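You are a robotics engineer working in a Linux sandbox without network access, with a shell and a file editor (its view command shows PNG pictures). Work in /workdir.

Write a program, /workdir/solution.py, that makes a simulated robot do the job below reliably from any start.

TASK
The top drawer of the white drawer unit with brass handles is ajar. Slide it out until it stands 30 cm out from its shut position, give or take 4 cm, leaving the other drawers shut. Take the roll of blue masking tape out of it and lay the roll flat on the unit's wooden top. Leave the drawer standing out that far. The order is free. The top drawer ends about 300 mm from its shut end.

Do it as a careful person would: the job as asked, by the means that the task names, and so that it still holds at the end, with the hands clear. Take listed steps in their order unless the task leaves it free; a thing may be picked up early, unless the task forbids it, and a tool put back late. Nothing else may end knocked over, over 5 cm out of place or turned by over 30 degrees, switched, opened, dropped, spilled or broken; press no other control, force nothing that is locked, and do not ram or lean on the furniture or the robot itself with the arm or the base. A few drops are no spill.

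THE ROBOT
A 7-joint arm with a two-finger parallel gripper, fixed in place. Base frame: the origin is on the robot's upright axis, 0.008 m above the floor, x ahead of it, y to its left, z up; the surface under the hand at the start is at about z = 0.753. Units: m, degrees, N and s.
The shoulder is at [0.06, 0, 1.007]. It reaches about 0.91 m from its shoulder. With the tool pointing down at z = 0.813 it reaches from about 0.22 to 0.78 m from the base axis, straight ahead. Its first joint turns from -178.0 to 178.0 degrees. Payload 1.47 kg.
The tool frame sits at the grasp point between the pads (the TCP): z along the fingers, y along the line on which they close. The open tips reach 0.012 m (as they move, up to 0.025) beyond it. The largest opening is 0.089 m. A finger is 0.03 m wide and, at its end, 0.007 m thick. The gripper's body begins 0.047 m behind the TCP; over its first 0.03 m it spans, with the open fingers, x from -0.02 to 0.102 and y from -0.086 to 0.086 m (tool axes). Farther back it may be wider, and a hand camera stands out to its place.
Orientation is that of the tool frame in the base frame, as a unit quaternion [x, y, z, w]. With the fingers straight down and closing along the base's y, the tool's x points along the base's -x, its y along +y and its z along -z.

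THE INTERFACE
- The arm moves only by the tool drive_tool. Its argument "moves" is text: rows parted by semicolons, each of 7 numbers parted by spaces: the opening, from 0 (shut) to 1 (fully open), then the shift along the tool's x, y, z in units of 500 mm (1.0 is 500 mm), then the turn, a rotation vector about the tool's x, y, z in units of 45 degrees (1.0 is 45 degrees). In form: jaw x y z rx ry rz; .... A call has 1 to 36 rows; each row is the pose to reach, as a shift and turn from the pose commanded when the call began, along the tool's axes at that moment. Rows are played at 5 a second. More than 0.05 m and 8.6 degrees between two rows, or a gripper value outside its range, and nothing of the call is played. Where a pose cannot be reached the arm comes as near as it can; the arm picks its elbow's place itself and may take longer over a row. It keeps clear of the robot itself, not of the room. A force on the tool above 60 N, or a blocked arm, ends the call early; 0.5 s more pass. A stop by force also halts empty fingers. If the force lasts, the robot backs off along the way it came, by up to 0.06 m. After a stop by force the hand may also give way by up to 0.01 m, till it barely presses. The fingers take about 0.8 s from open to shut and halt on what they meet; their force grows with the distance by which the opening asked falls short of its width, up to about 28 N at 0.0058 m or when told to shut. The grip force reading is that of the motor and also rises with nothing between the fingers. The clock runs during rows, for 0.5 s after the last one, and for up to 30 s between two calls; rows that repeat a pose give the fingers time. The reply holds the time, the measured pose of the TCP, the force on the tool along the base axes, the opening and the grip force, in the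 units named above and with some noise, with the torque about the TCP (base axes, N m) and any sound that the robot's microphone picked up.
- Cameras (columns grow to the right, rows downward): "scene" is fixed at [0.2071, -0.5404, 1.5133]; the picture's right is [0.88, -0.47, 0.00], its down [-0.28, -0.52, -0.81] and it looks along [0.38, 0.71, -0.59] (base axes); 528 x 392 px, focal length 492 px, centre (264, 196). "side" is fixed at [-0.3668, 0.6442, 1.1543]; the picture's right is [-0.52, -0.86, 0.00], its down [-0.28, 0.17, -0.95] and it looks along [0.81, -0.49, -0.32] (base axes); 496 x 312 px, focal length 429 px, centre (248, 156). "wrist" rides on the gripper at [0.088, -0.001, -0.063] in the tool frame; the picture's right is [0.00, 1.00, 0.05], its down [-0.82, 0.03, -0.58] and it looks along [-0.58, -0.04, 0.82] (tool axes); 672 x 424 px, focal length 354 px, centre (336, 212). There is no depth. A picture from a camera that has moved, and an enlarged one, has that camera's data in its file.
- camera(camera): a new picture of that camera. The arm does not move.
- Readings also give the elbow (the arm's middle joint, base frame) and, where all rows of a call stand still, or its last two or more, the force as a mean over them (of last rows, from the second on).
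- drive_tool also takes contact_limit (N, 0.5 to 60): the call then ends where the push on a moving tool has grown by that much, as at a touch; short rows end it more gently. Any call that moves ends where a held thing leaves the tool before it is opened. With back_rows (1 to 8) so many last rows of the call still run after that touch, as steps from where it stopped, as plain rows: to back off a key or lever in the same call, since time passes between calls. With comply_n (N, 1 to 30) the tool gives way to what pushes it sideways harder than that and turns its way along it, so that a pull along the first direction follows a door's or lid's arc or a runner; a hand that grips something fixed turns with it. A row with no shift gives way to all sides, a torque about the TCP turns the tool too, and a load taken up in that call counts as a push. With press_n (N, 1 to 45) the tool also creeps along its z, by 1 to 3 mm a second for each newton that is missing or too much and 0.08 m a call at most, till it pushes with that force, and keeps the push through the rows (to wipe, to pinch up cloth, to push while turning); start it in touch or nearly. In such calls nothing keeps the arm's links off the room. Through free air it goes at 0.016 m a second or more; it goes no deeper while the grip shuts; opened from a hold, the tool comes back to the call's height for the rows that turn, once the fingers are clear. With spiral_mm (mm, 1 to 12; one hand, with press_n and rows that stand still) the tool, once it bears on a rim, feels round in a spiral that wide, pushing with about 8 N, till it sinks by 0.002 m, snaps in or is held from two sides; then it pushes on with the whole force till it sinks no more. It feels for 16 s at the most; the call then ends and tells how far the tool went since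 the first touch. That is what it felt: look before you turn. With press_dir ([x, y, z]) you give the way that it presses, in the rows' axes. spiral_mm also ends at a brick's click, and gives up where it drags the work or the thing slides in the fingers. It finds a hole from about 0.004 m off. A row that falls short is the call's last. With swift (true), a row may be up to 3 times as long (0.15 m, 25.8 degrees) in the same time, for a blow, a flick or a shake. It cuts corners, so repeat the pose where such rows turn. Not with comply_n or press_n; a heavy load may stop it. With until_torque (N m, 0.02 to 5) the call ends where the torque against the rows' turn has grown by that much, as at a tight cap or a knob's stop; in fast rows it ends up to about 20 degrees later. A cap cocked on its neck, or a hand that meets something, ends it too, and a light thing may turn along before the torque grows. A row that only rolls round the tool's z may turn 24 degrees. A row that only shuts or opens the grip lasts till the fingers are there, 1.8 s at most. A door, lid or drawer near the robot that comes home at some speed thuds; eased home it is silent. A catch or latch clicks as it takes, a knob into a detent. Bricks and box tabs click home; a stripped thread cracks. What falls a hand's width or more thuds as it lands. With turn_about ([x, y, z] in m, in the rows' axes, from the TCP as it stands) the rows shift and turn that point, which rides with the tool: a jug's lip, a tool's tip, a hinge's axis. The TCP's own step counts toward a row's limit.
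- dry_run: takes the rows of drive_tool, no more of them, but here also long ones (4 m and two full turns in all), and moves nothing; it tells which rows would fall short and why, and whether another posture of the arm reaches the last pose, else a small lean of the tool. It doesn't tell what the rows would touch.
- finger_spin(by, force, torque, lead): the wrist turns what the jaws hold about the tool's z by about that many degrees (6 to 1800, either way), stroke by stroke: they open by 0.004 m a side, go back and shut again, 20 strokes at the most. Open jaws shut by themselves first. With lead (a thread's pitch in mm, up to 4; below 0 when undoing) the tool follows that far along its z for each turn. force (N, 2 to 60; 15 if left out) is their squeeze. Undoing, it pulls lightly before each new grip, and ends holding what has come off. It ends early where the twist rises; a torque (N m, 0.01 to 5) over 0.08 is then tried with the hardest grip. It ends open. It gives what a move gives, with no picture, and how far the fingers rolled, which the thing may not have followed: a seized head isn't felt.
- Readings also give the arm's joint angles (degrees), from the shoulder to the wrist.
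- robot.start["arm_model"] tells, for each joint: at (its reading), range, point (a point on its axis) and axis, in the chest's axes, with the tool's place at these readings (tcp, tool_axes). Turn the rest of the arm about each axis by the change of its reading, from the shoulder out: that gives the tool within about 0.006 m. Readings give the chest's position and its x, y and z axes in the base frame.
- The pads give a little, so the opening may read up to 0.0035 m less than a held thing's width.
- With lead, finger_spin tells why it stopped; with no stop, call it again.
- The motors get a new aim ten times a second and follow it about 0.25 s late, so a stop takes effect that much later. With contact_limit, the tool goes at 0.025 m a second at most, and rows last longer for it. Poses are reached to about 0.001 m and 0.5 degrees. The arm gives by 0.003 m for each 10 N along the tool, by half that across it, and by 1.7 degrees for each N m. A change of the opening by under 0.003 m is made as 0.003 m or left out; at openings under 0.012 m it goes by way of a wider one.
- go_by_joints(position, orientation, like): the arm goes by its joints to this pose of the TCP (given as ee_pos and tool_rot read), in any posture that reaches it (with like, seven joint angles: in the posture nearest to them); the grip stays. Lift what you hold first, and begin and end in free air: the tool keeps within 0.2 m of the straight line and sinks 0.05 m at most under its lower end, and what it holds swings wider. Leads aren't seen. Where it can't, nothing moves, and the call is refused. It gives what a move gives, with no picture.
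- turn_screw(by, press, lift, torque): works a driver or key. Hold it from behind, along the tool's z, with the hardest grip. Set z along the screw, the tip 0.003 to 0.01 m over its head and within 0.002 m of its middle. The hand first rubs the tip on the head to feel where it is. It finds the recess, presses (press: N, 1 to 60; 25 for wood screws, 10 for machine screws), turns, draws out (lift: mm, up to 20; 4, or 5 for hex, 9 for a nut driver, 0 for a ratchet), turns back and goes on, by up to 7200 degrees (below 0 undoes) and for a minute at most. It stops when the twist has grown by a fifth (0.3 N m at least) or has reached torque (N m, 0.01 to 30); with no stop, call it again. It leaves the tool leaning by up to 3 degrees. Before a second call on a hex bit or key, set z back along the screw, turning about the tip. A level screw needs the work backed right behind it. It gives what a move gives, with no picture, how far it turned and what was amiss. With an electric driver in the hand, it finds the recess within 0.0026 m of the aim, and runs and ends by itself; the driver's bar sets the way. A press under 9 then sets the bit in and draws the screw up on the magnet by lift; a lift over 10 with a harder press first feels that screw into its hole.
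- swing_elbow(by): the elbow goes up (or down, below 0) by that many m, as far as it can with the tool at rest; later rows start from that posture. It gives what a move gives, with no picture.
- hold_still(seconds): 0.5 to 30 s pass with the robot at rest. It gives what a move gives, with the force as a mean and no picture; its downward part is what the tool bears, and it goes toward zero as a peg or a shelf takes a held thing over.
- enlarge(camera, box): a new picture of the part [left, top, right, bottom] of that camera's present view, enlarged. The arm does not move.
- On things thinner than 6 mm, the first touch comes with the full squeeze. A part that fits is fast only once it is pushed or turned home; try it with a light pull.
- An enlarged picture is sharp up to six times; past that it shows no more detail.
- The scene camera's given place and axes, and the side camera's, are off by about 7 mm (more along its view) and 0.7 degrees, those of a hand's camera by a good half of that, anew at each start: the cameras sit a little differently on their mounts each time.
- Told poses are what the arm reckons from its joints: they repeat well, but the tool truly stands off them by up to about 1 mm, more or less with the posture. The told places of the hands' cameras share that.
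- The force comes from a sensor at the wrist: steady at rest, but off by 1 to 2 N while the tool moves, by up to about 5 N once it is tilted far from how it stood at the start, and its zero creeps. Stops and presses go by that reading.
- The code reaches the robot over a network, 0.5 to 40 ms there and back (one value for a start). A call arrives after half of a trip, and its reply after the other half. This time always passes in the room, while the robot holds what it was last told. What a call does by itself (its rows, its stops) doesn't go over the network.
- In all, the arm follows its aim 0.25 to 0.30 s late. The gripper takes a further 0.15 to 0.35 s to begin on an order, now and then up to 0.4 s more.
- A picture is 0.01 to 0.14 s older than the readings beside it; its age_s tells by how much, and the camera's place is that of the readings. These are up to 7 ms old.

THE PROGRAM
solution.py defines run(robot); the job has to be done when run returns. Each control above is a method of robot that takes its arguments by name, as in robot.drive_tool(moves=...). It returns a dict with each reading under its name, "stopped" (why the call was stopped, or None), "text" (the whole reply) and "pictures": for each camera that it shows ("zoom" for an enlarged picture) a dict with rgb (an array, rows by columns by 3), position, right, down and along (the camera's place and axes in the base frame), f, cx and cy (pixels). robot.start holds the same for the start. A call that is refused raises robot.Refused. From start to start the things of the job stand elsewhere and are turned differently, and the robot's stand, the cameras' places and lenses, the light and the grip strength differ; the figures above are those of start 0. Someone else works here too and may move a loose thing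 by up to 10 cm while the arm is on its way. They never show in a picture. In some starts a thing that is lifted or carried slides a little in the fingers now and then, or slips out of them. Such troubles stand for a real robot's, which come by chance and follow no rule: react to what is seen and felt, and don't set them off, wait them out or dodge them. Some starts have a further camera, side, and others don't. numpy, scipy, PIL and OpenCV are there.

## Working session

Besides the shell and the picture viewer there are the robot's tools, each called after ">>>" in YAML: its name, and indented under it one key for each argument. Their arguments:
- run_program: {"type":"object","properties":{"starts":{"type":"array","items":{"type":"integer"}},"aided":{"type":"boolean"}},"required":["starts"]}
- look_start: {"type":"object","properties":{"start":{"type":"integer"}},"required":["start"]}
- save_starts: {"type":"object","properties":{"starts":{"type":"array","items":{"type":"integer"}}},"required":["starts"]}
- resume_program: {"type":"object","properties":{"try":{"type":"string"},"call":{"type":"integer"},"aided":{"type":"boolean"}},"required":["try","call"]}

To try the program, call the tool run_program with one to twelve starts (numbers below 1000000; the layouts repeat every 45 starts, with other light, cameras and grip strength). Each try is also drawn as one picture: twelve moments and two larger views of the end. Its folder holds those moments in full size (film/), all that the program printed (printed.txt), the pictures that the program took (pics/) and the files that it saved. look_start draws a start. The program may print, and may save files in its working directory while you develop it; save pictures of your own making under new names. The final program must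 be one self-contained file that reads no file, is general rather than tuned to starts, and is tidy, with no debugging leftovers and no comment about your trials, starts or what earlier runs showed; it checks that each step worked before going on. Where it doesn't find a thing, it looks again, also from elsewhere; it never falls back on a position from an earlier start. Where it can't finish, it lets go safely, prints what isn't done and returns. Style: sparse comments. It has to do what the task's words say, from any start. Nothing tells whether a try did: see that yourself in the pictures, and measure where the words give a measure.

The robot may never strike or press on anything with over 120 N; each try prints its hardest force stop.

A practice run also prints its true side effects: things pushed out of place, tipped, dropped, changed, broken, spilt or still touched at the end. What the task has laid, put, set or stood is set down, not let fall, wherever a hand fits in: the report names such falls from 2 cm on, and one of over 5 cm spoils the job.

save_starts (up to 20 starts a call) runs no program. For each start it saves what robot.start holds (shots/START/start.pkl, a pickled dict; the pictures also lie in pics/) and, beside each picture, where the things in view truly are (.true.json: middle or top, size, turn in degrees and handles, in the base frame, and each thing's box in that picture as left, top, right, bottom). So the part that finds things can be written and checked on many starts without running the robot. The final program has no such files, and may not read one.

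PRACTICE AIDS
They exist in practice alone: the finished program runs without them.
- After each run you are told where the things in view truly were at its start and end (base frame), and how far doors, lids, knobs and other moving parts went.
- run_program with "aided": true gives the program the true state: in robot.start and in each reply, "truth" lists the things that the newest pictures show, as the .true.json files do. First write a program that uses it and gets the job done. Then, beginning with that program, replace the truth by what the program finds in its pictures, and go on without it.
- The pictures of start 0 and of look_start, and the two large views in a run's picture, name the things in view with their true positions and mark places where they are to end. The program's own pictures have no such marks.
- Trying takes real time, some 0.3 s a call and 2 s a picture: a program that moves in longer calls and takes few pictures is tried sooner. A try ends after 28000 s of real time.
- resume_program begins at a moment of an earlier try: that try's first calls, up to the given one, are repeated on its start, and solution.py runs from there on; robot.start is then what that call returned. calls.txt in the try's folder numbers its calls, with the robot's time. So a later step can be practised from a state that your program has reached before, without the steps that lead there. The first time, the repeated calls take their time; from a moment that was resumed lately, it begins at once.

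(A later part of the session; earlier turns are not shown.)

```bash
cd /workdir && sed -n 521,1100p solution.py
```

```text
        levels = max(0.035, roll[2] + 0.028) + np.arange(0, 0.09, 0.01)
        over, heights = [], []
        for middle, angle in zip(route, np.linspace(heading, end_heading, len(route))):
            over.append(pinch_pose(np.r_[middle, roll[3]], angle, lean, side))
            points = np.vstack([middle + outline, self.swept(self.open_hand, over[-1:])]) - DROOP * UP
            clear = self.top.distance(points + levels[:, None, None] * UP).min(axis=1).clip(None, CARRY_GAP)
            heights.append(levels[clear.argmax()])
        return way + [shifted(pose, height * UP) for pose, height in zip(over, ndimage.maximum_filter1d(heights, 5))]

    def transfers(self, roll, avoid):
        """Candidates (grasp, spot, heading there), the best first."""
        spots, placements, ranked = self.spots(roll[3], avoid), {}, []
        for score, heading, lean, side in self.grasps(roll):
            if (lean, side) not in placements:
                placements[lean, side] = self.placements(spots, roll[3], lean, side)[:4]
            ranked += [(score + more, (heading, lean, side), spot, end) for more, end, spot in placements[lean, side]]
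        return [entry[1:] for entry in sorted(ranked, key=lambda entry: -entry[0])]

    def reach_room(self, corners, stance):
        """The room that the reaching hand has from the drawer and the things on the top, and from those in it."""
        hand = self.swept(self.shut_hand, [reach_pose(corner, *stance) for corner in corners])
        return min(box_distance(hand, self.boxes[2:]).min(), self.top.distance(hand).min()), self.floor_room(hand)

    def drag(self, roll):
        """Heading and flattest lean, and the way of a fingertip that draws the roll out by its near wall; or None."""
        best, edge = (-np.inf, None), roll[0] - roll[3]
        for stance in itertools.product((-25, -20, -15, -10, -5, -2, 5), UNDER_TOP if edge > 0 else [max(UNDER_TOP)]):
            reach = UNDER_TOP[stance[1]] - 0.052 * abs(np.sin(np.radians(stance[0])))
            start = np.array([np.clip(reach, edge + 0.005, edge + 0.013), roll[1], roll[2] + ROLL_HEIGHT * roll[3]])
            entry, _ = self.reach_room(np.linspace(start - (0.06, 0, 0), start, 16) + 0.003 * UP, stance)
            for length, aside in itertools.product((0.02, 0.04, 0.06, 0.08, 0.1), (0, 0.02, -0.02, 0.04, -0.04, 0.06)):
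                if edge > reach + 0.012 or entry < 0.001 or abs(roll[1] + aside) + roll[3] > BOX_HALF + 0.005:
                    continue
                way = np.linspace(0, 1, 25)[:, None] * (-length, aside, 0)
                room, loose = self.reach_room(start + way[::3], stance)
                gap = self.floor_room(roll[:3] + way[6:]) - roll[3]
                score = (3 * min(reach - edge, 0.013) + min(room, entry, 0.008) + min(loose, 0.004)
                         + 0.3 * min(gap, 0.01) + min(gap, 0) - 0.1 * abs(max(roll[0], 0) + 0.04 - length)
                         - 0.05 * abs(aside) - 0.08 * max(0, -0.04 - roll[1] - aside) - 1e-4 * abs(stance[0] + 12))
                if room > 0.001 and score > best[0]:
                    best = (score, (stance, start + way))
        return best[1]


def subdivide(poses, step, turn):
    out = []
    for (p0, r0), (p1, r1) in zip(poses, poses[1:]):
        vector = Rotation.from_matrix(r0.T @ r1).as_rotvec()
        count = int(max(np.linalg.norm(p1 - p0) / step, np.degrees(np.linalg.norm(vector)) / turn)) + 1
        for t in np.arange(1, count + 1) / count:
            out.append((p0 + t * (p1 - p0), r0 @ Rotation.from_rotvec(t * vector).as_matrix()))
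    return out


class Arm:
    """Moves and kinematics in the base frame. A pose is (TCP position, tool axes)."""

    def __init__(self, robot):
        self.robot, self.reply = robot, robot.start
        self.opening = JAW_MAX
        model, chest = robot.start["arm_model"], np.array(robot.start["chest position"])
        self.rest, self.limits = np.array(model["at"]), np.array(model["range"])
        self.pivots, self.spindles = chest + model["point"], np.array(model["axis"])
        self.rest_pose = chest + model["tcp"], np.array(model["tool_axes"]).T
        self.shoulder = self.pivots[0]

    @property
    def pose(self):
        return np.array(self.reply["ee_pos"]), Rotation.from_quat(self.reply["tool_rot"]).as_matrix()

    @property
    def joints(self):
        return np.array(self.reply["joint angles"])

    @property
    def width(self):
        return self.reply["grip_width"]

    @property
    def holding(self):
        return self.opening == 0.0 and self.width > 0.012

    def follow(self, poses, step=0.04, turn=7.0, **options):
        """Drive through the poses; False if the move was stopped on the way."""
        poses = subdivide([self.pose] + list(poses), step, turn)
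        for first in range(0, len(poses), 36):
            position, axes = self.pose
            rows = [[self.opening / JAW_MAX, *(axes.T @ (p - position) / 0.5),
                     *(Rotation.from_matrix(axes.T @ r).as_rotvec(degrees=True) / 45)]
                    for p, r in poses[first:first + 36]]
            moves = "; ".join(" ".join(f"{value:.5f}" for value in row) for row in rows)
            self.reply = self.robot.drive_tool(moves=moves, **options)
            if self.reply["stopped"]:
                return False
        return True

    def grip(self, opening):
        self.opening = min(opening, JAW_MAX)
        self.follow([self.pose] * 2)

    def look(self):
        self.reply = self.robot.hold_still(seconds=0.5)
        picture = self.robot.camera(camera="wrist")["pictures"]["wrist"]
        return View(picture, *self.pose, self.width)

    def raise_elbow(self):
        """Bring the elbow back up if it has swung out to one side."""
        pivots = self.chain(self.joints)[2] - self.shoulder
        sideways = np.cross(UP, pivots[4])
        if abs(pivots[3] @ sideways) > 0.12 * np.linalg.norm(sideways):
            try:
                self.reply = self.robot.swing_elbow(by=0.2)
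            except self.robot.Refused:
                pass

    def unwind_to(self, pose):
        """Reach a pose in free air with the elbow up and the wrist unwound."""
        bearing = np.degrees(np.arctan2(*(pose[0] - self.shoulder)[1::-1]))
        for _ in range(2):
            try:
                self.reply = self.robot.go_by_joints(
                    position=pose[0].tolist(), orientation=Rotation.from_matrix(pose[1]).as_quat().tolist(),
                    like=[float(bearing), -30, 0, 110, 0, 60, 0])
                return not self.reply["stopped"]
            except self.robot.Refused:
                position, axes = self.pose
                if not self.follow([(position, axes @ turn_z(-np.radians(self.joints[6])))]):
                    return False
                self.raise_elbow()
        return self.follow([pose])

    def chain(self, joints):
        turns = Rotation.from_rotvec(self.spindles * np.radians(joints - self.rest)[:, None]).as_matrix()
        rotation, shift, pivots, spindles = np.eye(3), np.zeros(3), [], []
        for pivot, spindle, turn in zip(self.pivots, self.spindles, turns):
            pivots.append(rotation @ pivot + shift)
            spindles.append(rotation @ spindle)
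            rotation = rotation @ turn
            shift = pivots[-1] - rotation @ pivot
        return rotation @ self.rest_pose[0] + shift, rotation @ self.rest_pose[1], np.array(pivots), np.array(spindles)

    def rehearse(self, poses, joints):
        """The joints after following the poses, or None if the arm would be strained."""
        for goal, goal_axes in subdivide([self.chain(joints)[:2]] + list(poses), 0.03, 6.0):
            for _ in range(3):
                position, axes, pivots, spindles = self.chain(joints)
                error = np.r_[4 * (goal - position), Rotation.from_matrix(goal_axes @ axes.T).as_rotvec()]
                jacobian = np.hstack([4 * np.cross(spindles, position - pivots), spindles]).T
                damped = jacobian @ jacobian.T + 1e-3 * np.eye(6)
                joints = joints + np.degrees(jacobian.T @ np.linalg.solve(damped, error))
            slack = np.minimum(joints - self.limits[:, 0], self.limits[:, 1] - joints)
            if np.linalg.norm(error) > 0.005 or slack.min() < 12 or joints[5] < 8 or pivots[3, 2] < self.shoulder[2]:
                return None
        return joints


class Job:
    def __init__(self, robot):
        self.arm = Arm(robot)
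        position, axes = self.arm.pose
        view = View(robot.start["pictures"]["wrist"], position, axes, self.arm.width)
        self.camera = axes.T @ (view.position - position), axes.T @ view.axes
        self.fit = self.white = self.top = self.floor = self.opening = self.radius = None
        self.views, self.bad_spots = [], []
        self.widest = 0.42

    def to_base(self, pose):
        turn = turn_z(self.fit[3])
        return self.fit[:3] + turn @ pose[0], turn @ pose[1]

    def to_unit(self, point):
        return turn_z(self.fit[3]).T @ (point - self.fit[:3])

    @property
    def pose(self):
        position, axes = self.arm.pose
        return self.to_unit(position), turn_z(self.fit[3]).T @ axes

    @property
    def corner(self):
        position, axes = self.pose
        return position + axes @ CORNER

    def planner(self):
        return Planner(self.camera, self.to_unit(self.arm.shoulder), self.opening, self.top, self.floor)

    def move(self, *poses, **options):
        return self.arm.follow([self.to_base(pose) for pose in poses], **options)

    def feel(self, *poses, limit=4.0, step=0.005):
        """Move slowly; True if the way was free."""
        return self.move(*poses, step=step, turn=3.0, contact_limit=limit)

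    def travel(self, pose):
        """Go to a pose in free air, passing above the things on the top."""
        here = self.pose
        way = [shifted(end, max(0.0, 0.12 - end[0][2]) * UP) for end in (here, pose)] + [pose]
        if not self.move(*way):
            raise Failure("the arm met something on its way")
        self.arm.raise_elbow()

    def unwind(self):
        """Return to a posture with all joints far from their stops."""
        pose = np.array([-0.06, -0.06, 0.25]), attitude(50, 10)
        self.travel(pose)
        if not self.arm.unwind_to(self.to_base(pose)):
            raise Failure("the arm met something on its way")
        self.arm.raise_elbow()

    def swing_in(self):
        """Turn the wrist out to the side, from where the hand can lean toward the unit."""
        self.travel((np.array([-0.07, 0.0, 0.12]), attitude(-25, 50)))

    def look_from(self, position, heading, lean):
        self.travel((np.array(position, float), attitude(heading, lean)))
        return self.arm.look()

    def find_unit(self):
        arm, views, score = self.arm, [], 0.0
        first = 25 if arm.pose[0][1] > 0 else -25
        for bearing in (first, 0, -first, -2 * first, 2 * first):
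            pose = arm.shoulder + turn_z(np.radians(bearing)) @ (0.37, 0, 0.15), attitude(bearing, 42)
            if not (arm.follow([pose]) if views else arm.unwind_to(pose)):
                raise Failure("the arm met something while looking for the drawer unit")
            views.append(arm.look())
            score, fit = search_unit(views, arm.shoulder)
            if score > 3.4:
                break
        if score < 2.6:
            raise Failure("the drawer unit wasn't found")
        self.fit = fit
        for place in (((-0.06, 0, 0.3), 0, 35), *TOP_VIEWS, ((0, 0, 0.2), 90, 10)):
            self.views.append(self.look_from(*place))
            self.fit, agreement = refine_unit(self.views, self.fit)
        if agreement < 0.5:
            raise Failure("the drawer unit's edges weren't made out")
        panel = grid([PANEL_SHUT - self.fit[10]], np.arange(-0.2, 0.2, 0.01), PANEL_TOP)
        self.white = np.nanmedian(self.views[0].read(panel, self.fit)[0], axis=0)
        self.opening = self.fit[10]
        self.top = map_top(self.views, self.fit)

    def feel_height(self):
        """Touch the panel's upper face, since the pictures leave the height a few millimetres in doubt."""
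        pose = self.planner().panel_pose(self.opening)
        self.arm.opening = 0.0
        self.travel(shifted(pose, 0.045 * UP))
        self.views.append(self.arm.look())
        if self.feel(pose, limit=3.0, step=0.002):
            raise Failure("the drawer's front wasn't where it was seen")
        height = self.arm.pose[0][2] - TIP - PANEL_TOP
        self.move(shifted(self.pose, 0.015 * UP))
        self.fit, _ = refine_unit(self.views, self.fit, height)
        self.opening = self.fit[10]
        self.top = map_top(self.views[:-1], self.fit)

    def take_panel(self):
        for _ in range(3):
            pose = self.planner().panel_pose(self.opening)
            gap = self.opening - PANEL_SHUT - PANEL_THICK / 2
            self.arm.opening = float(np.clip(gap + 0.008, 0.028, 0.07))
            above = shifted(pose, 0.035 * UP)
            if np.linalg.norm(above[0] - self.pose[0]) > 0.03:
                self.travel(above)
            self.arm.grip(self.arm.opening)
            if self.feel(above, pose, limit=5.0):
                opened = self.arm.opening
                self.arm.grip(0.0)
                if abs(self.arm.width - PANEL_THICK) < 0.005:
                    return
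                self.arm.grip(opened)
            self.look_at_drawer()
        raise Failure("the drawer's front couldn't be gripped")

    def slide_drawer(self, target):
        """Slide the drawer by its front; the robot's own stand may stop it short."""
        self.take_panel()
        position, axes = self.pose

        def at(opening):
            return np.array([PANEL_SHUT - opening, *position[1:]]), axes

        if target < self.opening or self.opening < 0.24:
            self.move(at(target if target < self.opening else 0.25), step=0.012)
        if target > self.opening:
            free = self.feel(at(target), limit=8.0)
            if not free and PANEL_SHUT - self.pose[0][0] < min(GOAL - 0.03, self.widest - 0.005):
                free = self.feel(at(target), limit=30.0)
            if not free or np.dot(self.arm.reply["force"], turn_z(self.fit[3])[:, 0]) > 6:
                self.move(shifted(self.pose, (0.002, 0, 0)))
                self.widest = PANEL_SHUT - self.pose[0][0]
        self.opening = PANEL_SHUT - self.pose[0][0]
        self.arm.grip(0.04)
        self.move(shifted(self.pose, 0.05 * UP))

    def look_at_drawer(self):
        view = self.look_from((-self.opening / 2, 0.02, 0.22), 90, 22)
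        seen = measure_opening(view, self.fit, self.opening)
        if seen is not None and abs(seen - self.opening) > 0.005:
            self.opening = seen
        return view, seen

    def spot_roll(self, views, level, near=None):
        return find_roll(views, self.fit, self.white, self.opening, level, self.radius, near)

    def locate_roll(self):
        """Look into the drawer, under the top and on the top."""
        views = [self.look_at_drawer()[0]]
        roll, _ = self.spot_roll(views, FLOOR)
        if roll is None or roll[0] > -0.03:
            views.append(self.look_from((-0.16, 0, 0.06), 170, -25))
            self.travel((np.array([-0.15, 0, 0.12]), attitude(80)))
        else:
            views.append(self.look_from((roll[0], np.clip(roll[1], -0.05, 0.05), 0.12), 110, 5))
        roll, quality = self.spot_roll(views, FLOOR)
        if roll is None:
            views = [self.look_from(*place) for place in (((0, 0, 0.3), 0, 35), *TOP_VIEWS)]
            roll, _ = self.spot_roll(views, 0.0)
            return None if roll is None else self.inspect_top(roll)
        if self.radius is None and quality > 0.7 and roll[0] < 0.05:
            self.radius = roll[3]
        roll[2] = max(FLOOR, roll[2] - LEVEL_DOUBT)
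        self.floor = map_floor(views, self.fit, self.opening, roll)
        return roll

    def inspect_top(self, place):
        """The roll near a place on the top, seen from two sides."""
        x, y = min(place[0], 0.29), np.clip(place[1], -0.1, 0.06)
        views = [self.look_from((x - 0.05, y + aside, 0.2), 10, 40) for aside in (-0.08, 0.08)]
        return self.spot_roll(views, 0.0, place)[0]

    def lies_well(self, roll):
        inside = min(roll[0], TOP_HALF - abs(roll[1])) - roll[3]
        gap = self.top.distance(roll[:3] * (1, 1, 0)) - roll[3]
        return roll[2] < LEVEL_DOUBT and inside > -0.018 and gap > -0.006

    def choose_transfer(self, roll):
        planner, reached = self.planner(), {}
        for grasp, spot, heading in planner.transfers(roll, self.bad_spots)[:240]:
            pose = pinch_pose(roll, *grasp)
            way_in = planner.way_out(roll, pose)[::-1] + [pose]
            if grasp not in reached:
                way = [shifted(way_in[0], max(0.0, 0.12 - way_in[0][0][2]) * UP)] + way_in
                reached[grasp] = self.arm.rehearse(map(self.to_base, way), self.arm.joints)
            if reached[grasp] is not None:
                way = planner.carry(roll, grasp, spot, heading) + [pinch_pose(spot, heading, *grasp[1:])]
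                if self.arm.rehearse(map(self.to_base, way), reached[grasp]) is not None:
                    return way_in, way, spot
        return None

    def draw_out(self, roll):
        """Rest the shut fingertips on a roll that lies too deep to pinch, and draw it forward."""
        plan = self.planner().drag(roll)
        if plan is None:
            raise Failure("the roll lies too far back in the drawer to be reached")
        stance, way = plan

        def hover(corner):
            return [np.array([x, corner[1], corner[2] + np.interp(x, (0.0, 0.05), (0.008, 0.003))])
                    for x in np.linspace(min(corner[0] - 0.01, -0.04), corner[0], 25)]

        inward = hover(way[0])
        self.arm.opening = 0.0
        self.travel(reach_pose(inward[0] + 0.025 * UP, *stance))
        if not self.feel(*(reach_pose(corner, *stance) for corner in inward), limit=3.0):
            self.move(shifted(self.pose, (-0.001, 0, 0)))
        unloaded = self.arm.reply["force"][2]
        resting = not self.feel(shifted(self.pose, (way[0, 2] - 0.006 - self.corner[2]) * UP), limit=3.0, step=0.002)
        start = self.corner
        if resting and start[0] > way[0, 0] - 0.02:
            outward = [reach_pose(corner, *stance) for corner in way + start - way[0]]
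            self.move(*outward[:1] * 6, *outward, step=0.01,
                      press_n=float(max(8.0 + unloaded, 1.0)), press_dir=(-self.pose[1][2]).tolist())
        end = np.r_[self.corner[:2], way[0, 2]]
        self.feel(*(reach_pose(corner, *stance) for corner in hover(end)[::-1]), limit=8.0)
        self.swing_in()

    def pick(self, roll, way_in):
        self.arm.opening = PINCH_OPENING
        self.travel(shifted(way_in[0], 0.04 * UP))
        again, _ = find_roll([self.arm.look()], self.fit, self.white, self.opening, roll[2], roll[3])
        if again is None or np.linalg.norm(again[:2] - roll[:2]) > 0.013:
            return False
        self.feel(*way_in)
        if self.pose[0][2] < way_in[-1][0][2] + 0.012:
            self.arm.grip(0.0)
            if 0.25 < self.arm.width / roll[3] < 0.48:
                return True
            self.arm.grip(PINCH_OPENING)
        self.feel(shifted(self.pose, (way_in[0][0][2] - self.pose[0][2]) * UP), limit=8.0)
        self.feel(way_in[0], limit=15.0)
        return False

    def lay(self, way):
        """Carry the roll over and set it down; False if it was lost on the way."""
        if not (self.move(*way[:-1], step=0.02, turn=5.0) and self.arm.holding):
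            if self.arm.holding:
                self.set_down()
            return False
        self.feel(shifted(way[-1], -0.008 * UP), limit=3.0, step=0.004)
        if self.arm.holding and self.pose[0][2] > way[-1][0][2] + 0.004:
            self.feel(way[-1], limit=10.0, step=0.003)
        arrived = self.arm.holding
        self.let_go()
        return arrived

    def set_down(self):
        self.feel(shifted(self.pose, (FLOOR - self.corner[2]) * UP))
        self.let_go()

    def let_go(self):
        self.arm.grip(max(self.arm.width + 0.016, 0.04))
        self.feel(shifted(self.pose, -0.045 * self.pose[1][:, 2]), limit=15.0)

    def transfer(self, roll, way_in, way, spot):
        if not self.pick(roll, way_in):
            print("The roll wasn't gripped where it had been seen; looking again.")
            return False
        if not self.lay(way):
            print("The roll didn't arrive in the fingers; looking again.")
            return False
        laid = self.inspect_top(spot)
        if laid is None or not self.lies_well(laid):
            print("The roll doesn't lie flat and free; looking again.")
            self.bad_spots.append(spot)
            return False
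        return True

    def move_roll(self):
        last_drag, futile = np.full(2, np.inf), 0
        for _ in range(20):
            roll = self.locate_roll()
            in_drawer = roll is None or roll[2] < RAIL_BOTTOM
            depth = 0.15 if roll is None else roll[0]
            if in_drawer and depth > -0.025 and self.opening < self.widest - 0.008:
                self.slide_drawer(min(self.opening + depth + 0.075, self.widest + 0.003))
                continue
            if roll is None:
                raise Failure("the roll of tape wasn't found")
            if np.abs(self.arm.joints[:3]).max() > 90:
                self.unwind()
            plan = self.choose_transfer(roll)
            far_back = in_drawer and depth > -0.07
            if plan is None:
                change_posture = self.swing_in if far_back else self.unwind
                change_posture()
                plan = self.choose_transfer(roll)
            if plan is not None:
                if self.transfer(roll, *plan):
                    return
            elif far_back:
                futile += np.linalg.norm(roll[:2] - last_drag) < 0.004
                if futile > 2:
                    raise Failure("the roll didn't follow the fingertips")
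                last_drag = roll[:2]
                self.draw_out(roll + (0.005 * futile, 0, 0, 0))
            elif in_drawer or not self.lies_well(roll):
                raise Failure("there is no safe way to take the roll and lay it down")
            else:
                return
        raise Failure("the roll didn't come to lie flat on the top")

    def set_drawer(self):
        """Bring the drawer to the goal; one that stops well short of it is drawn up to its stop by feel."""
        for attempt in range(4):
            target, cramped = min(GOAL, self.widest - 0.004), self.widest < GOAL - 0.02
            _, seen = self.look_at_drawer()
            if abs(self.opening - target) < 0.01 and (attempt or not (seen is None or cramped)):
                break
            self.slide_drawer(GOAL if cramped else target)
        if round(abs(self.opening - GOAL), 2) > TOLERANCE:
            raise Failure(f"the drawer stands {100 * self.opening:.0f} cm out")

    def open_drawer(self):
        self.find_unit()
        self.feel_height()
        self.slide_drawer(GOAL)

    def withdraw(self):
        if self.arm.holding:
            self.set_down()
        if self.fit is not None:
            if self.corner[2] < 0 and self.corner[0] > -0.03:
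                self.feel(shifted(self.pose, (-0.03 - self.corner[0], 0, 0)), limit=15.0)
            self.feel(shifted(self.pose, max(0.0, 0.2 - self.pose[0][2]) * UP), limit=15.0)

    def attempt(self, step):
        try:
            step()
            return True
        except (Failure, self.arm.robot.Refused) as trouble:
            print(f"Stopped: {trouble}")
            if step != self.withdraw:
                self.attempt(self.withdraw)
            return False


def run(robot):
    job = Job(robot)
    opened = job.attempt(job.open_drawer)
    roll_laid = opened and job.attempt(job.move_roll)
    drawer_set = opened and job.attempt(job.set_drawer)
    if not roll_laid:
        print("Not done: the roll of tape doesn't lie flat on the unit's top.")
    if not drawer_set:
        print("Not done: the top drawer doesn't stand 30 cm out.")
    if roll_laid and drawer_set:
        print(f"Done: the roll lies on the top and the drawer stands {100 * job.opening:.0f} cm out.")
```

```bash
cd /workdir && cat src/*.py | cmp - solution.py && cp solution.py cand_038.py
```

```text
(no output)
```

>>> run_program:
  starts: [40,41,42,43,44,300,301,302,303,304]

```text
start 40: the program ran to its end; ended at 80 s after 46 calls; force stops 0; side effects: none; picture: runs/038_start40/film.png
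truly, at the start (base frame, m): top drawer middle [0.64, -0.221, 0.683], slid to 0.06 (shut 0.0, open 0.475); top of the drawer unit top [0.737, -0.311, 0.777], turned -133.0 degrees; kitchen scale tare button middle [0.493, -0.304, 0.796], slid to -0.0 (shut 0.0, open 0.002); kitchen scale middle [0.583, -0.255, 0.786], turned -94.0 degrees; turntable platter middle [0.355, -0.523, 0.794], turned to 0.0 degrees (shut 0.0, open 360.0); turntable switch middle [0.276, -0.449, 0.778], turned to -7.0 degrees (shut -7.0, open 7.0); display turntable middle [0.352, -0.52, 0.774], turned -133.0 degrees; teaspoon middle [0.728, -0.447, 0.784], turned -127.0 degrees; weighing cup middle [0.702, -0.1, 0.802], turned -133.0 degrees; curing box lid middle [0.563, -0.676, 0.856], turned to -0.0 degrees (shut 0.0, open 105.0); UV key middle [0.479, -0.666, 0.799], slid to -0.0 (shut 0.0, open 0.002); model grit tub lid middle [0.819, -0.251, 0.831], turned -148.0 degrees
truly, at the end (base frame, m): top drawer middle [0.467, -0.059, 0.683], slid to 0.2967 (shut 0.0, open 0.475); top of the drawer unit top [0.737, -0.311, 0.777], turned -133.0 degrees; clothes peg's jaw middle [0.398, -0.141, 0.681], turned to -0.0 degrees (shut 0.0, open 14.0); weighing cup middle [0.702, -0.1, 0.802], turned -133.0 degrees; clothes peg middle [0.402, -0.136, 0.674], turned -128.0 degrees; clothes peg's jaw middle [0.419, -0.161, 0.681], turned to -0.0 degrees (shut 0.0, open 14.0); clothes peg middle [0.424, -0.156, 0.674], turned -137.0 degrees; kitchen scale middle [0.583, -0.255, 0.786], turned -94.0 degrees; clothes peg's jaw middle [0.442, -0.182, 0.681], turned to -0.0 degrees (shut 0.0, open 14.0); kitchen scale tare button middle [0.493, -0.304, 0.796], slid to -0.0 (shut 0.0, open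 0.002); clothes peg middle [0.446, -0.177, 0.674], turned -125.0 degrees; pencil middle [0.624, -0.001, 0.675], turned -43.0 degrees; ruler middle [0.636, -0.056, 0.672], turned -41.0 degrees
truly, parts that move: top drawer slides from 0 (shut) to 475 (open) mm: 60 at the start, 60 to 297.1 on the way, 296.7 at the end; kitchen scale tare button slides from 0 (shut) to 2 (open) mm: -0 at the start, -0 to -0 on the way, -0 at the end; turntable platter turns from 0 (shut) to 360 (open) degrees: 0 at the start, 0 to 0 on the way, 0 at the end; turntable switch turns from -7 (shut) to 7 (open) degrees: -7 at the start, -7 to -7 on the way, -7 at the end; curing box lid turns from 0 (shut) to 105 (open) degrees: -0 at the start, -0 to -0 on the way, -0 at the end; UV key slides from 0 (shut) to 2 (open) mm: -0 at the start, -0 to -0 on the way, -0 at the end; dial turns from 0 (shut) to 355 (open) degrees: 0 at the start, 0 to 0 on the way, 0 at the end; clothes peg's jaw turns from 0 (shut) to 14 (open) degrees: -0 at the start, -0 to -0 on the way, -0 at the end
Stopped: the roll lies too far back in the drawer to be reached
Not done: the roll of tape doesn't lie flat on the unit's top.

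start 41: the program ran to its end; ended at 91 s after 53 calls; force stops 0; side effects: none; picture: runs/038_start41/film.png
truly, at the start (base frame, m): top drawer middle [0.637, 0.286, 0.689], slid to 0.06 (shut 0.0, open 0.475); masking tape middle [0.543, 0.168, 0.69], turned 23.0 degrees; top of the drawer unit top [0.77, 0.294, 0.783], turned -86.0 degrees; weighing cup middle [0.545, 0.38, 0.808], turned -46.0 degrees; kitchen scale middle [0.621, 0.179, 0.792], turned -61.0 degrees; model grit tub lid middle [0.719, 0.445, 0.837], turned -109.0 degrees; kitchen scale tare button middle [0.572, 0.089, 0.802], slid to -0.0 (shut 0.0, open 0.002); model grit tub middle [0.722, 0.444, 0.81], turned -109.0 degrees
truly, at the end (base frame, m): top drawer middle [0.397, 0.271, 0.689], slid to 0.3009 (shut 0.0, open 0.475); masking tape middle [0.744, 0.334, 0.795], turned -104.0 degrees; top of the drawer unit top [0.77, 0.294, 0.783], turned -86.0 degrees; weighing cup middle [0.545, 0.38, 0.808], turned -46.0 degrees; clothes peg's jaw middle [0.382, 0.164, 0.686], turned to -0.0 degrees (shut 0.0, open 14.0); clothes peg's jaw middle [0.411, 0.165, 0.686], turned to -0.0 degrees (shut 0.0, open 14.0); clothes peg middle [0.381, 0.169, 0.68], turned -81.0 degrees; clothes peg middle [0.411, 0.171, 0.68], turned -90.0 degrees; clothes peg's jaw middle [0.442, 0.168, 0.686], turned to -0.0 degrees (shut 0.0, open 14.0); clothes peg middle [0.441, 0.173, 0.68], turned -78.0 degrees; pencil middle [0.416, 0.432, 0.681], turned 7.0 degrees; kitchen scale tare button middle [0.572, 0.089, 0.802], slid to -0.0 (shut 0.0, open 0.002); kitchen scale middle [0.621, 0.179, 0.792], turned -61.0 degrees; ruler middle [0.531, 0.384, 0.678], turned 8.0 degrees
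truly, parts that move: top drawer slides from 0 (shut) to 475 (open) mm: 60 at the start, 59.9 to 300.9 on the way, 300.9 at the end; kitchen scale tare button slides from 0 (shut) to 2 (open) mm: -0 at the start, -0 to -0 on the way, -0 at the end; dial turns from 0 (shut) to 355 (open) degrees: 0 at the start, 0 to 0 on the way, 0 at the end; curing box lid turns from 0 (shut) to 105 (open) degrees: -0 at the start, -0 to -0 on the way, -0 at the end; turntable platter turns from 0 (shut) to 360 (open) degrees: 0 at the start, 0 to 0 on the way, 0 at the end; second drawer slides from 0 (shut) to 475 (open) mm: 0 at the start, 0 to 0 on the way, 0 at the end; clothes peg's jaw turns from 0 (shut) to 14 (open) degrees: -0 at the start, -0 to -0 on the way, -0 at the end; clothes peg's jaw turns from 0 (shut) to 14 (open) degrees: -0 at the start, -0 to -0 on the way, -0 at the end
Done: the roll lies on the top and the drawer stands 30 cm out.

start 42: the program ran to its end; ended at 137 s after 78 calls; force stops 0; side effects: none; picture: runs/038_start42/film.png
truly, at the start (base frame, m): top drawer middle [0.658, 0.257, 0.688], slid to 0.06 (shut 0.0, open 0.475); top of the drawer unit top [0.791, 0.255, 0.782], turned -91.0 degrees
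truly, at the end (base frame, m): top drawer middle [0.415, 0.261, 0.688], slid to 0.3028 (shut 0.0, open 0.475); masking tape middle [0.83, 0.105, 0.794], turned -60.0 degrees; top of the drawer unit top [0.791, 0.255, 0.782], turned -91.0 degrees; kitchen scale tare button middle [0.537, 0.117, 0.801], slid to -0.0 (shut 0.0, open 0.002); weighing cup middle [0.576, 0.395, 0.807], turned -112.0 degrees; clothes peg's jaw middle [0.358, 0.155, 0.685], turned to -0.0 degrees (shut 0.0, open 14.0); clothes peg's jaw middle [0.329, 0.156, 0.685], turned to -0.0 degrees (shut 0.0, open 14.0); clothes peg's jaw middle [0.389, 0.155, 0.685], turned to -0.0 degrees (shut 0.0, open 14.0); clothes peg middle [0.359, 0.161, 0.679], turned -95.0 degrees; clothes peg middle [0.329, 0.162, 0.679], turned -86.0 degrees; pencil middle [0.402, 0.411, 0.68], turned -1.0 degrees; clothes peg middle [0.389, 0.161, 0.679], turned -83.0 degrees; ruler middle [0.494, 0.337, 0.677], turned -5.0 degrees; kitchen scale middle [0.629, 0.162, 0.791], turned -97.0 degrees; model grit tub lid middle [0.702, 0.376, 0.836], turned -100.0 degrees; model grit tub middle [0.705, 0.375, 0.809], turned -100.0 degrees
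truly, parts that move: top drawer slides from 0 (shut) to 475 (open) mm: 60 at the start, 60 to 343.8 on the way, 302.8 at the end; kitchen scale tare button slides from 0 (shut) to 2 (open) mm: -0 at the start, -0 to -0 on the way, -0 at the end; dial turns from 0 (shut) to 355 (open) degrees: 0 at the start, 0 to 0 on the way, 0 at the end; curing box lid turns from 0 (shut) to 105 (open) degrees: -0 at the start, -0 to -0 on the way, -0 at the end; turntable platter turns from 0 (shut) to 360 (open) degrees: 0 at the start, 0 to 0 on the way, 0 at the end; second drawer slides from 0 (shut) to 475 (open) mm: 0 at the start, 0 to 0 on the way, 0 at the end; clothes peg's jaw turns from 0 (shut) to 14 (open) degrees: -0 at the start, -0 to -0 on the way, -0 at the end; clothes peg's jaw turns from 0 (shut) to 14 (open) degrees: -0 at the start, -0 to -0 on the way, -0 at the end
Done: the roll lies on the top and the drawer stands 30 cm out.

start 43: the program ran to its end; ended at 151 s after 84 calls; force stops 0; side effects: none; picture: runs/038_start43/film.png
truly, at the start (base frame, m): top drawer middle [0.677, 0.312, 0.689], slid to 0.06 (shut 0.0, open 0.475); top of the drawer unit top [0.809, 0.318, 0.783], turned -88.0 degrees
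truly, at the end (base frame, m): top drawer middle [0.434, 0.303, 0.689], slid to 0.3028 (shut 0.0, open 0.475); masking tape middle [0.82, 0.142, 0.796], turned -72.0 degrees; top of the drawer unit top [0.809, 0.318, 0.783], turned -88.0 degrees; clothes peg's jaw middle [0.388, 0.194, 0.688], turned to -0.0 degrees (shut 0.0, open 14.0); clothes peg's jaw middle [0.417, 0.195, 0.688], turned to -0.0 degrees (shut 0.0, open 14.0); clothes peg middle [0.387, 0.201, 0.68], turned -83.0 degrees; clothes peg's jaw middle [0.448, 0.197, 0.688], turned to -0.0 degrees (shut 0.0, open 14.0); clothes peg middle [0.417, 0.202, 0.68], turned -92.0 degrees; weighing cup middle [0.634, 0.441, 0.808], turned -88.0 degrees; pencil middle [0.471, 0.452, 0.681], turned -9.0 degrees; kitchen scale middle [0.645, 0.219, 0.792], turned -48.0 degrees; ruler middle [0.519, 0.383, 0.679], turned -8.0 degrees; kitchen scale tare button middle [0.618, 0.121, 0.802], slid to -0.0 (shut 0.0, open 0.002); model grit tub lid middle [0.746, 0.478, 0.837], turned -80.0 degrees
truly, parts that move: top drawer slides from 0 (shut) to 475 (open) mm: 60 at the start, 60 to 368.9 on the way, 302.8 at the end; kitchen scale tare button slides from 0 (shut) to 2 (open) mm: -0 at the start, -0 to -0 on the way, -0 at the end; dial turns from 0 (shut) to 355 (open) degrees: 0 at the start, 0 to 0 on the way, 0 at the end; curing box lid turns from 0 (shut) to 105 (open) degrees: -0 at the start, -0 to -0 on the way, -0 at the end; turntable platter turns from 0 (shut) to 360 (open) degrees: 0 at the start, 0 to 0 on the way, 0 at the end; third drawer slides from 0 (shut) to 475 (open) mm: 0 at the start, 0 to 0 on the way, 0 at the end; clothes peg's jaw turns from 0 (shut) to 14 (open) degrees: -0 at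 the start, -0 to -0 on the way, -0 at the end; clothes peg's jaw turns from 0 (shut) to 14 (open) degrees: -0 at the start, -0 to -0 on the way, -0 at the end
Done: the roll lies on the top and the drawer stands 30 cm out.

start 44: the program ran to its end; ended at 91 s after 53 calls; force stops 0; side effects: none; picture: runs/038_start44/film.png
truly, at the start (base frame, m): top drawer middle [0.652, 0.313, 0.682], slid to 0.06 (shut 0.0, open 0.475); masking tape middle [0.533, 0.336, 0.683], turned -176.0 degrees; top of the drawer unit top [0.785, 0.317, 0.775], turned -88.0 degrees; kitchen scale tare button middle [0.584, 0.12, 0.794], slid to -0.0 (shut 0.0, open 0.002); turntable switch middle [0.553, -0.105, 0.777], turned to -7.0 degrees (shut -7.0, open 7.0); turntable platter middle [0.661, -0.102, 0.792], turned to 0.0 degrees (shut 0.0, open 360.0); kitchen scale middle [0.668, 0.179, 0.784], turned -88.0 degrees; display turntable middle [0.657, -0.102, 0.772], turned -88.0 degrees
truly, at the end (base frame, m): top drawer middle [0.414, 0.306, 0.682], slid to 0.2982 (shut 0.0, open 0.475); masking tape middle [0.581, 0.365, 0.788], turned 103.0 degrees; top of the drawer unit top [0.785, 0.317, 0.775], turned -88.0 degrees; clothes peg's jaw middle [0.378, 0.199, 0.68], turned to -0.0 degrees (shut 0.0, open 14.0); clothes peg's jaw middle [0.407, 0.199, 0.68], turned to -0.0 degrees (shut 0.0, open 14.0); clothes peg middle [0.377, 0.205, 0.673], turned -83.0 degrees; clothes peg's jaw middle [0.438, 0.2, 0.68], turned to -0.0 degrees (shut 0.0, open 14.0); clothes peg middle [0.407, 0.206, 0.673], turned -92.0 degrees; pencil middle [0.418, 0.455, 0.674], turned -7.0 degrees; kitchen scale tare button middle [0.584, 0.12, 0.794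], slid to -0.0 (shut 0.0, open 0.002); ruler middle [0.526, 0.415, 0.671], turned 9.0 degrees; weighing cup middle [0.652, 0.494, 0.801], turned -82.0 degrees; kitchen scale middle [0.668, 0.179, 0.784], turned -88.0 degrees
truly, parts that move: top drawer slides from 0 (shut) to 475 (open) mm: 60 at the start, 58.1 to 298.2 on the way, 298.2 at the end; kitchen scale tare button slides from 0 (shut) to 2 (open) mm: -0 at the start, -0 to -0 on the way, -0 at the end; turntable switch turns from -7 (shut) to 7 (open) degrees: -7 at the start, -7 to -7 on the way, -7 at the end; turntable platter turns from 0 (shut) to 360 (open) degrees: 0 at the start, 0 to 0 on the way, 0 at the end; dial turns from 0 (shut) to 355 (open) degrees: 0 at the start, 0 to 0 on the way, 0 at the end; curing box lid turns from 0 (shut) to 105 (open) degrees: -0 at the start, -0 to -0 on the way, -0 at the end; clothes peg's jaw turns from 0 (shut) to 14 (open) degrees: -0 at the start, -0 to -0 on the way, -0 at the end; clothes peg's jaw turns from 0 (shut) to 14 (open) degrees: -0 at the start, -0 to -0 on the way, -0 at the end
Done: the roll lies on the top and the drawer stands 30 cm out.

start 300: the program ran to its end; ended at 92 s after 53 calls; force stops 0; side effects: none; picture: runs/038_start300/film.png
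truly, at the start (base frame, m): top drawer middle [0.605, 0.347, 0.679], slid to 0.06 (shut 0.0, open 0.475); top of the drawer unit top [0.737, 0.357, 0.773], turned -86.0 degrees; turntable switch middle [0.527, -0.075, 0.774], turned to -7.0 degrees (shut -7.0, open 7.0); kitchen scale tare button middle [0.575, 0.134, 0.792], slid to -0.0 (shut 0.0, open 0.002); turntable platter middle [0.635, -0.067, 0.79], turned to 0.0 degrees (shut 0.0, open 360.0); display turntable middle [0.631, -0.067, 0.77], turned -86.0 degrees; kitchen scale middle [0.596, 0.234, 0.782], turned -44.0 degrees; left turret hatch middle [0.689, -0.273, 0.823], turned to -0.0 degrees (shut 0.0, open 110.0); right turret hatch middle [0.677, -0.302, 0.823], turned to -0.0 degrees (shut 0.0, open 110.0); tank turret middle [0.687, -0.289, 0.812], turned to -0.0 degrees (shut 0.0, open 90.0); UV key middle [0.824, -0.073, 0.795], slid to -0.0 (shut 0.0, open 0.002); model tank middle [0.687, -0.289, 0.776], turned -24.0 degrees
truly, at the end (base frame, m): top drawer middle [0.365, 0.328, 0.679], slid to 0.301 (shut 0.0, open 0.475); masking tape middle [0.699, 0.405, 0.786], turned -69.0 degrees; top of the drawer unit top [0.737, 0.357, 0.773], turned -86.0 degrees; weighing cup middle [0.545, 0.418, 0.798], turned -96.0 degrees; clothes peg's jaw middle [0.345, 0.22, 0.677], turned to -0.0 degrees (shut 0.0, open 14.0); clothes peg's jaw middle [0.374, 0.223, 0.677], turned to -0.0 degrees (shut 0.0, open 14.0); clothes peg middle [0.344, 0.226, 0.67], turned -81.0 degrees; clothes peg middle [0.374, 0.229, 0.67], turned -90.0 degrees; pencil middle [0.357, 0.479, 0.671], turned -7.0 degrees; clothes peg's jaw middle [0.405, 0.225, 0.677], turned to -0.0 degrees (shut 0.0, open 14.0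); clothes peg middle [0.404, 0.231, 0.67], turned -78.0 degrees; kitchen scale middle [0.596, 0.234, 0.782], turned -44.0 degrees; ruler middle [0.468, 0.447, 0.669], turned 4.0 degrees
truly, parts that move: top drawer slides from 0 (shut) to 475 (open) mm: 60 at the start, 59.8 to 301 on the way, 301 at the end; turntable switch turns from -7 (shut) to 7 (open) degrees: -7 at the start, -7 to -7 on the way, -7 at the end; kitchen scale tare button slides from 0 (shut) to 2 (open) mm: -0 at the start, -0 to -0 on the way, -0 at the end; turntable platter turns from 0 (shut) to 360 (open) degrees: 0 at the start, 0 to 0 on the way, 0 at the end; left turret hatch turns from 0 (shut) to 110 (open) degrees: -0 at the start, -0 to -0 on the way, -0 at the end; right turret hatch turns from 0 (shut) to 110 (open) degrees: -0 at the start, -0 to -0 on the way, -0 at the end; tank turret turns from 0 (shut) to 90 (open) degrees: -0 at the start, -0 to -0 on the way, -0 at the end; UV key slides from 0 (shut) to 2 (open) mm: -0 at the start, -0 to -0 on the way, -0 at the end
Done: the roll lies on the top and the drawer stands 30 cm out.

start 301: the program ran to its end; ended at 99 s after 56 calls; force stops 0; side effects: none; picture: runs/038_start301/film.png
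truly, at the start (base frame, m): top drawer middle [0.676, 0.332, 0.678], slid to 0.06 (shut 0.0, open 0.475); masking tape middle [0.572, 0.301, 0.68], turned -85.0 degrees; top of the drawer unit top [0.808, 0.343, 0.772], turned -85.0 degrees; kitchen scale tare button middle [0.545, 0.282, 0.791], slid to -0.0 (shut 0.0, open 0.002); kitchen scale middle [0.646, 0.273, 0.781], turned -128.0 degrees; weighing cup middle [0.566, 0.475, 0.797], turned -90.0 degrees; clothes peg's jaw middle [0.56, 0.186, 0.676], turned to -0.0 degrees (shut 0.0, open 14.0); clothes peg middle [0.558, 0.192, 0.669], turned -80.0 degrees; pencil middle [0.593, 0.441, 0.67], turned -4.0 degrees; ruler middle [0.682, 0.413, 0.668], turned 5.0 degrees; turntable switch middle [0.599, -0.09, 0.773], turned to -7.0 degrees (shut -7.0, open 7.0)
truly, at the end (base frame, m): top drawer middle [0.434, 0.313, 0.678], slid to 0.3025 (shut 0.0, open 0.475); masking tape middle [0.689, 0.466, 0.785], turned -124.0 degrees; top of the drawer unit top [0.808, 0.343, 0.772], turned -85.0 degrees; kitchen scale tare button middle [0.545, 0.282, 0.791], slid to -0.0 (shut 0.0, open 0.002); weighing cup middle [0.566, 0.475, 0.797], turned -90.0 degrees; pencil middle [0.351, 0.422, 0.67], turned -4.0 degrees; ruler middle [0.44, 0.394, 0.668], turned 5.0 degrees; clothes peg's jaw middle [0.378, 0.172, 0.676], turned to -0.0 degrees (shut 0.0, open 14.0); clothes peg's jaw middle [0.347, 0.169, 0.676], turned to -0.0 degrees (shut 0.0, open 14.0); kitchen scale middle [0.646, 0.273, 0.781], turned -128.0 degrees; clothes peg's jaw middle [0.318, 0.167, 0.676], turned to -0.0 degrees (shut 0.0, open 14.0); clothes peg middle [0.376, 0.178, 0.669], turned -77.0 degrees; clothes peg middle [0.347,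 0.176, 0.669], turned -89.0 degrees; clothes peg middle [0.317, 0.173, 0.669], turned -80.0 degrees
truly, parts that move: top drawer slides from 0 (shut) to 475 (open) mm: 60 at the start, 59.9 to 302.5 on the way, 302.5 at the end; kitchen scale tare button slides from 0 (shut) to 2 (open) mm: -0 at the start, -0 to -0 on the way, -0 at the end; clothes peg's jaw turns from 0 (shut) to 14 (open) degrees: -0 at the start, -0 to -0 on the way, -0 at the end; turntable switch turns from -7 (shut) to 7 (open) degrees: -7 at the start, -7 to -7 on the way, -7 at the end; dial turns from 0 (shut) to 355 (open) degrees: 0 at the start, 0 to 0 on the way, 0 at the end; curing box lid turns from 0 (shut) to 105 (open) degrees: -0 at the start, -0 to -0 on the way, -0 at the end; turntable platter turns from 0 (shut) to 360 (open) degrees: 0 at the start, 0 to 0 on the way, 0 at the end; second drawer slides from 0 (shut) to 475 (open) mm: 0 at the start, 0 to 0 on the way, 0 at the end
Done: the roll lies on the top and the drawer stands 30 cm out.

start 302: the program ran to its end; ended at 178 s after 90 calls; force stops 0; side effects: none; picture: runs/038_start302/film.png
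truly, at the start (base frame, m): top drawer middle [0.604, -0.274, 0.682], slid to 0.06 (shut 0.0, open 0.475); top of the drawer unit top [0.698, -0.368, 0.775], turned -135.0 degrees; weighing cup middle [0.632, -0.144, 0.8], turned -171.0 degrees
truly, at the end (base frame, m): top drawer middle [0.459, -0.129, 0.682], slid to 0.2648 (shut 0.0, open 0.475); masking tape middle [0.794, -0.362, 0.788], turned -75.0 degrees; top of the drawer unit top [0.698, -0.368, 0.775], turned -135.0 degrees; weighing cup middle [0.632, -0.144, 0.8], turned -171.0 degrees; clothes peg's jaw middle [0.36, -0.179, 0.68], turned to -0.0 degrees (shut 0.0, open 14.0); clothes peg's jaw middle [0.38, -0.2, 0.68], turned to -0.0 degrees (shut 0.0, open 14.0); clothes peg middle [0.364, -0.174, 0.673], turned -130.0 degrees; clothes peg's jaw middle [0.402, -0.222, 0.68], turned to -0.0 degrees (shut 0.0, open 14.0); clothes peg middle [0.406, -0.217, 0.673], turned -127.0 degrees; pencil middle [0.59, -0.048, 0.673], turned -45.0 degrees; kitchen scale tare button middle [0.454, -0.381, 0.794], slid to -0.0 (shut 0.0, open 0.002); ruler middle [0.615, -0.12, 0.671], turned -47.0 degrees; model grit tub lid middle [0.727, -0.244, 0.83], turned -94.0 degrees; kitchen scale middle [0.556, -0.38, 0.784], turned -122.0 degrees; model grit tub middle [0.73, -0.244, 0.803], turned -94.0 degrees
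truly, parts that move: top drawer slides from 0 (shut) to 475 (open) mm: 60 at the start, 56.9 to 266.1 on the way, 264.8 at the end; kitchen scale tare button slides from 0 (shut) to 2 (open) mm: -0 at the start, -0 to -0 on the way, -0 at the end; dial turns from 0 (shut) to 355 (open) degrees: 0 at the start, 0 to 0 on the way, 0 at the end; curing box lid turns from 0 (shut) to 105 (open) degrees: -0 at the start, -0 to -0 on the way, -0 at the end; turntable platter turns from 0 (shut) to 360 (open) degrees: 0 at the start, 0 to 0 on the way, 0 at the end; clothes peg's jaw turns from 0 (shut) to 14 (open) degrees: -0 at the start, -0 to -0 on the way, -0 at the end; clothes peg's jaw turns from 0 (shut) to 14 (open) degrees: -0 at the start, -0 to -0 on the way, -0 at the end; clothes peg's jaw turns from 0 (shut) to 14 (open) degrees: -0 at the start, -0 to -0 on the way, -0 at the end
Done: the roll lies on the top and the drawer stands 26 cm out.

start 303: the program ran to its end; ended at 87 s after 52 calls; force stops 0; side effects: none; picture: runs/038_start303/film.png
truly, at the start (base frame, m): top drawer middle [0.625, 0.339, 0.685], slid to 0.06 (shut 0.0, open 0.475); top of the drawer unit top [0.757, 0.353, 0.778], turned -84.0 degrees; turntable switch middle [0.56, -0.086, 0.78], turned to -7.0 degrees (shut -7.0, open 7.0); kitchen scale tare button middle [0.683, 0.137, 0.797], slid to -0.0 (shut 0.0, open 0.002); clothes peg's jaw middle [0.48, 0.216, 0.683], turned to -0.0 degrees (shut 0.0, open 14.0); kitchen scale middle [0.674, 0.239, 0.787], turned -27.0 degrees; clothes peg's jaw middle [0.509, 0.219, 0.683], turned to -0.0 degrees (shut 0.0, open 14.0); clothes peg middle [0.479, 0.222, 0.676], turned -79.0 degrees;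 clothes peg middle [0.509, 0.226, 0.676], turned -88.0 degrees; turntable platter middle [0.667, -0.074, 0.795], turned to 0.0 degrees (shut 0.0, open 360.0); display turntable middle [0.663, -0.075, 0.775], turned -84.0 degrees; weighing cup middle [0.519, 0.468, 0.804], turned -62.0 degrees
truly, at the end (base frame, m): top drawer middle [0.386, 0.313, 0.685], slid to 0.3004 (shut 0.0, open 0.475); masking tape middle [0.552, 0.338, 0.791], turned 156.0 degrees; top of the drawer unit top [0.757, 0.353, 0.778], turned -84.0 degrees; weighing cup middle [0.519, 0.468, 0.804], turned -62.0 degrees; ruler middle [0.345, 0.406, 0.674], turned 3.0 degrees; clothes peg's jaw middle [0.301, 0.197, 0.683], turned to -0.0 degrees (shut 0.0, open 14.0); clothes peg's jaw middle [0.27, 0.193, 0.683], turned to -0.0 degrees (shut 0.0, open 14.0); clothes peg middle [0.3, 0.203, 0.676], turned -76.0 degrees; pencil middle [0.283, 0.453, 0.677], turned 6.0 degrees; clothes peg's jaw middle [0.241, 0.19, 0.683], turned to -0.0 degrees (shut 0.0, open 14.0); clothes peg middle [0.27, 0.2, 0.676], turned -88.0 degrees; kitchen scale middle [0.674, 0.239, 0.787], turned -27.0 degrees
truly, parts that move: top drawer slides from 0 (shut) to 475 (open) mm: 60 at the start, 59.4 to 300.4 on the way, 300.4 at the end; turntable switch turns from -7 (shut) to 7 (open) degrees: -7 at the start, -7 to -7 on the way, -7 at the end; kitchen scale tare button slides from 0 (shut) to 2 (open) mm: -0 at the start, -0 to -0 on the way, -0 at the end; clothes peg's jaw turns from 0 (shut) to 14 (open) degrees: -0 at the start, -0 to -0 on the way, -0 at the end; clothes peg's jaw turns from 0 (shut) to 14 (open) degrees: -0 at the start, -0 to -0 on the way, -0 at the end; turntable platter turns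 from 0 (shut) to 360 (open) degrees: 0 at the start, 0 to 0 on the way, 0 at the end; clothes peg's jaw turns from 0 (shut) to 14 (open) degrees: -0 at the start, -0 to -0 on the way, -0 at the end; dial turns from 0 (shut) to 355 (open) degrees: 0 at the start, 0 to 0 on the way, 0 at the end
Done: the roll lies on the top and the drawer stands 30 cm out.

start 304: the program ran to its end; ended at 162 s after 90 calls; force stops 0; side effects: none; picture: runs/038_start304/film.png
truly, at the start (base frame, m): top drawer middle [0.646, 0.343, 0.693], slid to 0.06 (shut 0.0, open 0.475); top of the drawer unit top [0.779, 0.352, 0.787], turned -86.0 degrees; turntable switch middle [0.563, -0.078, 0.788], turned to -7.0 degrees (shut -7.0, open 7.0); turntable platter middle [0.671, -0.071, 0.804], turned to 0.0 degrees (shut 0.0, open 360.0); display turntable middle [0.667, -0.071, 0.784], turned -86.0 degrees; kitchen scale tare button middle [0.58, 0.181, 0.806], slid to -0.0 (shut 0.0, open 0.002); left turret hatch middle [0.723, -0.277, 0.837], turned to -0.0 degrees (shut 0.0, open 110.0); right turret hatch middle [0.71, -0.306, 0.837], turned to -0.0 degrees (shut 0.0, open 110.0); tank turret middle [0.72, -0.293, 0.826], turned to -0.0 degrees (shut 0.0, open 90.0); kitchen scale middle [0.624, 0.273, 0.796], turned -58.0 degrees; model tank middle [0.72, -0.293, 0.79], turned -24.0 degrees
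truly, at the end (base frame, m): top drawer middle [0.403, 0.328, 0.693], slid to 0.3032 (shut 0.0, open 0.475); masking tape middle [0.829, 0.404, 0.798], turned -27.0 degrees; top of the drawer unit top [0.779, 0.352, 0.787], turned -86.0 degrees; weighing cup middle [0.555, 0.481, 0.812], turned -109.0 degrees; ruler middle [0.413, 0.397, 0.682], turned 14.0 degrees; clothes peg's jaw middle [0.346, 0.218, 0.69], turned to -0.0 degrees (shut 0.0, open 14.0); clothes peg's jaw middle [0.317, 0.216, 0.69], turned to -0.0 degrees (shut 0.0, open 14.0); clothes peg's jaw middle [0.377, 0.22, 0.69], turned to -0.0 degrees (shut 0.0, open 14.0); clothes peg middle [0.346, 0.224, 0.684], turned -90.0 degrees; clothes peg middle [0.316, 0.222, 0.684], turned -81.0 degrees; clothes peg middle [0.376, 0.226, 0.684], turned -78.0 degrees; pencil middle [0.37, 0.476, 0.685], turned 4.0 degrees; kitchen scale tare button middle [0.58, 0.181, 0.806], slid to -0.0 (shut 0.0, open 0.002); kitchen scale middle [0.624, 0.273, 0.796], turned -58.0 degrees; model grit tub lid middle [0.717, 0.456, 0.841], turned -116.0 degrees; model grit tub middle [0.72, 0.455, 0.814], turned -116.0 degrees
truly, parts that move: top drawer slides from 0 (shut) to 475 (open) mm: 60 at the start, 59.8 to 342.2 on the way, 303.2 at the end; turntable switch turns from -7 (shut) to 7 (open) degrees: -7 at the start, -7 to -7 on the way, -7 at the end; turntable platter turns from 0 (shut) to 360 (open) degrees: 0 at the start, 0 to 0 on the way, 0 at the end; kitchen scale tare button slides from 0 (shut) to 2 (open) mm: -0 at the start, -0 to -0 on the way, -0 at the end; left turret hatch turns from 0 (shut) to 110 (open) degrees: -0 at the start, -0 to -0 on the way, -0 at the end; right turret hatch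 turns from 0 (shut) to 110 (open) degrees: -0 at the start, -0 to -0 on the way, -0 at the end; tank turret turns from 0 (shut) to 90 (open) degrees: -0 at the start, -0 to -0 on the way, -0 at the end; dial turns from 0 (shut) to 355 (open) degrees: 0 at the start, 0 to 0 on the way, 0 at the end
Done: the roll lies on the top and the drawer stands 30 cm out.
```

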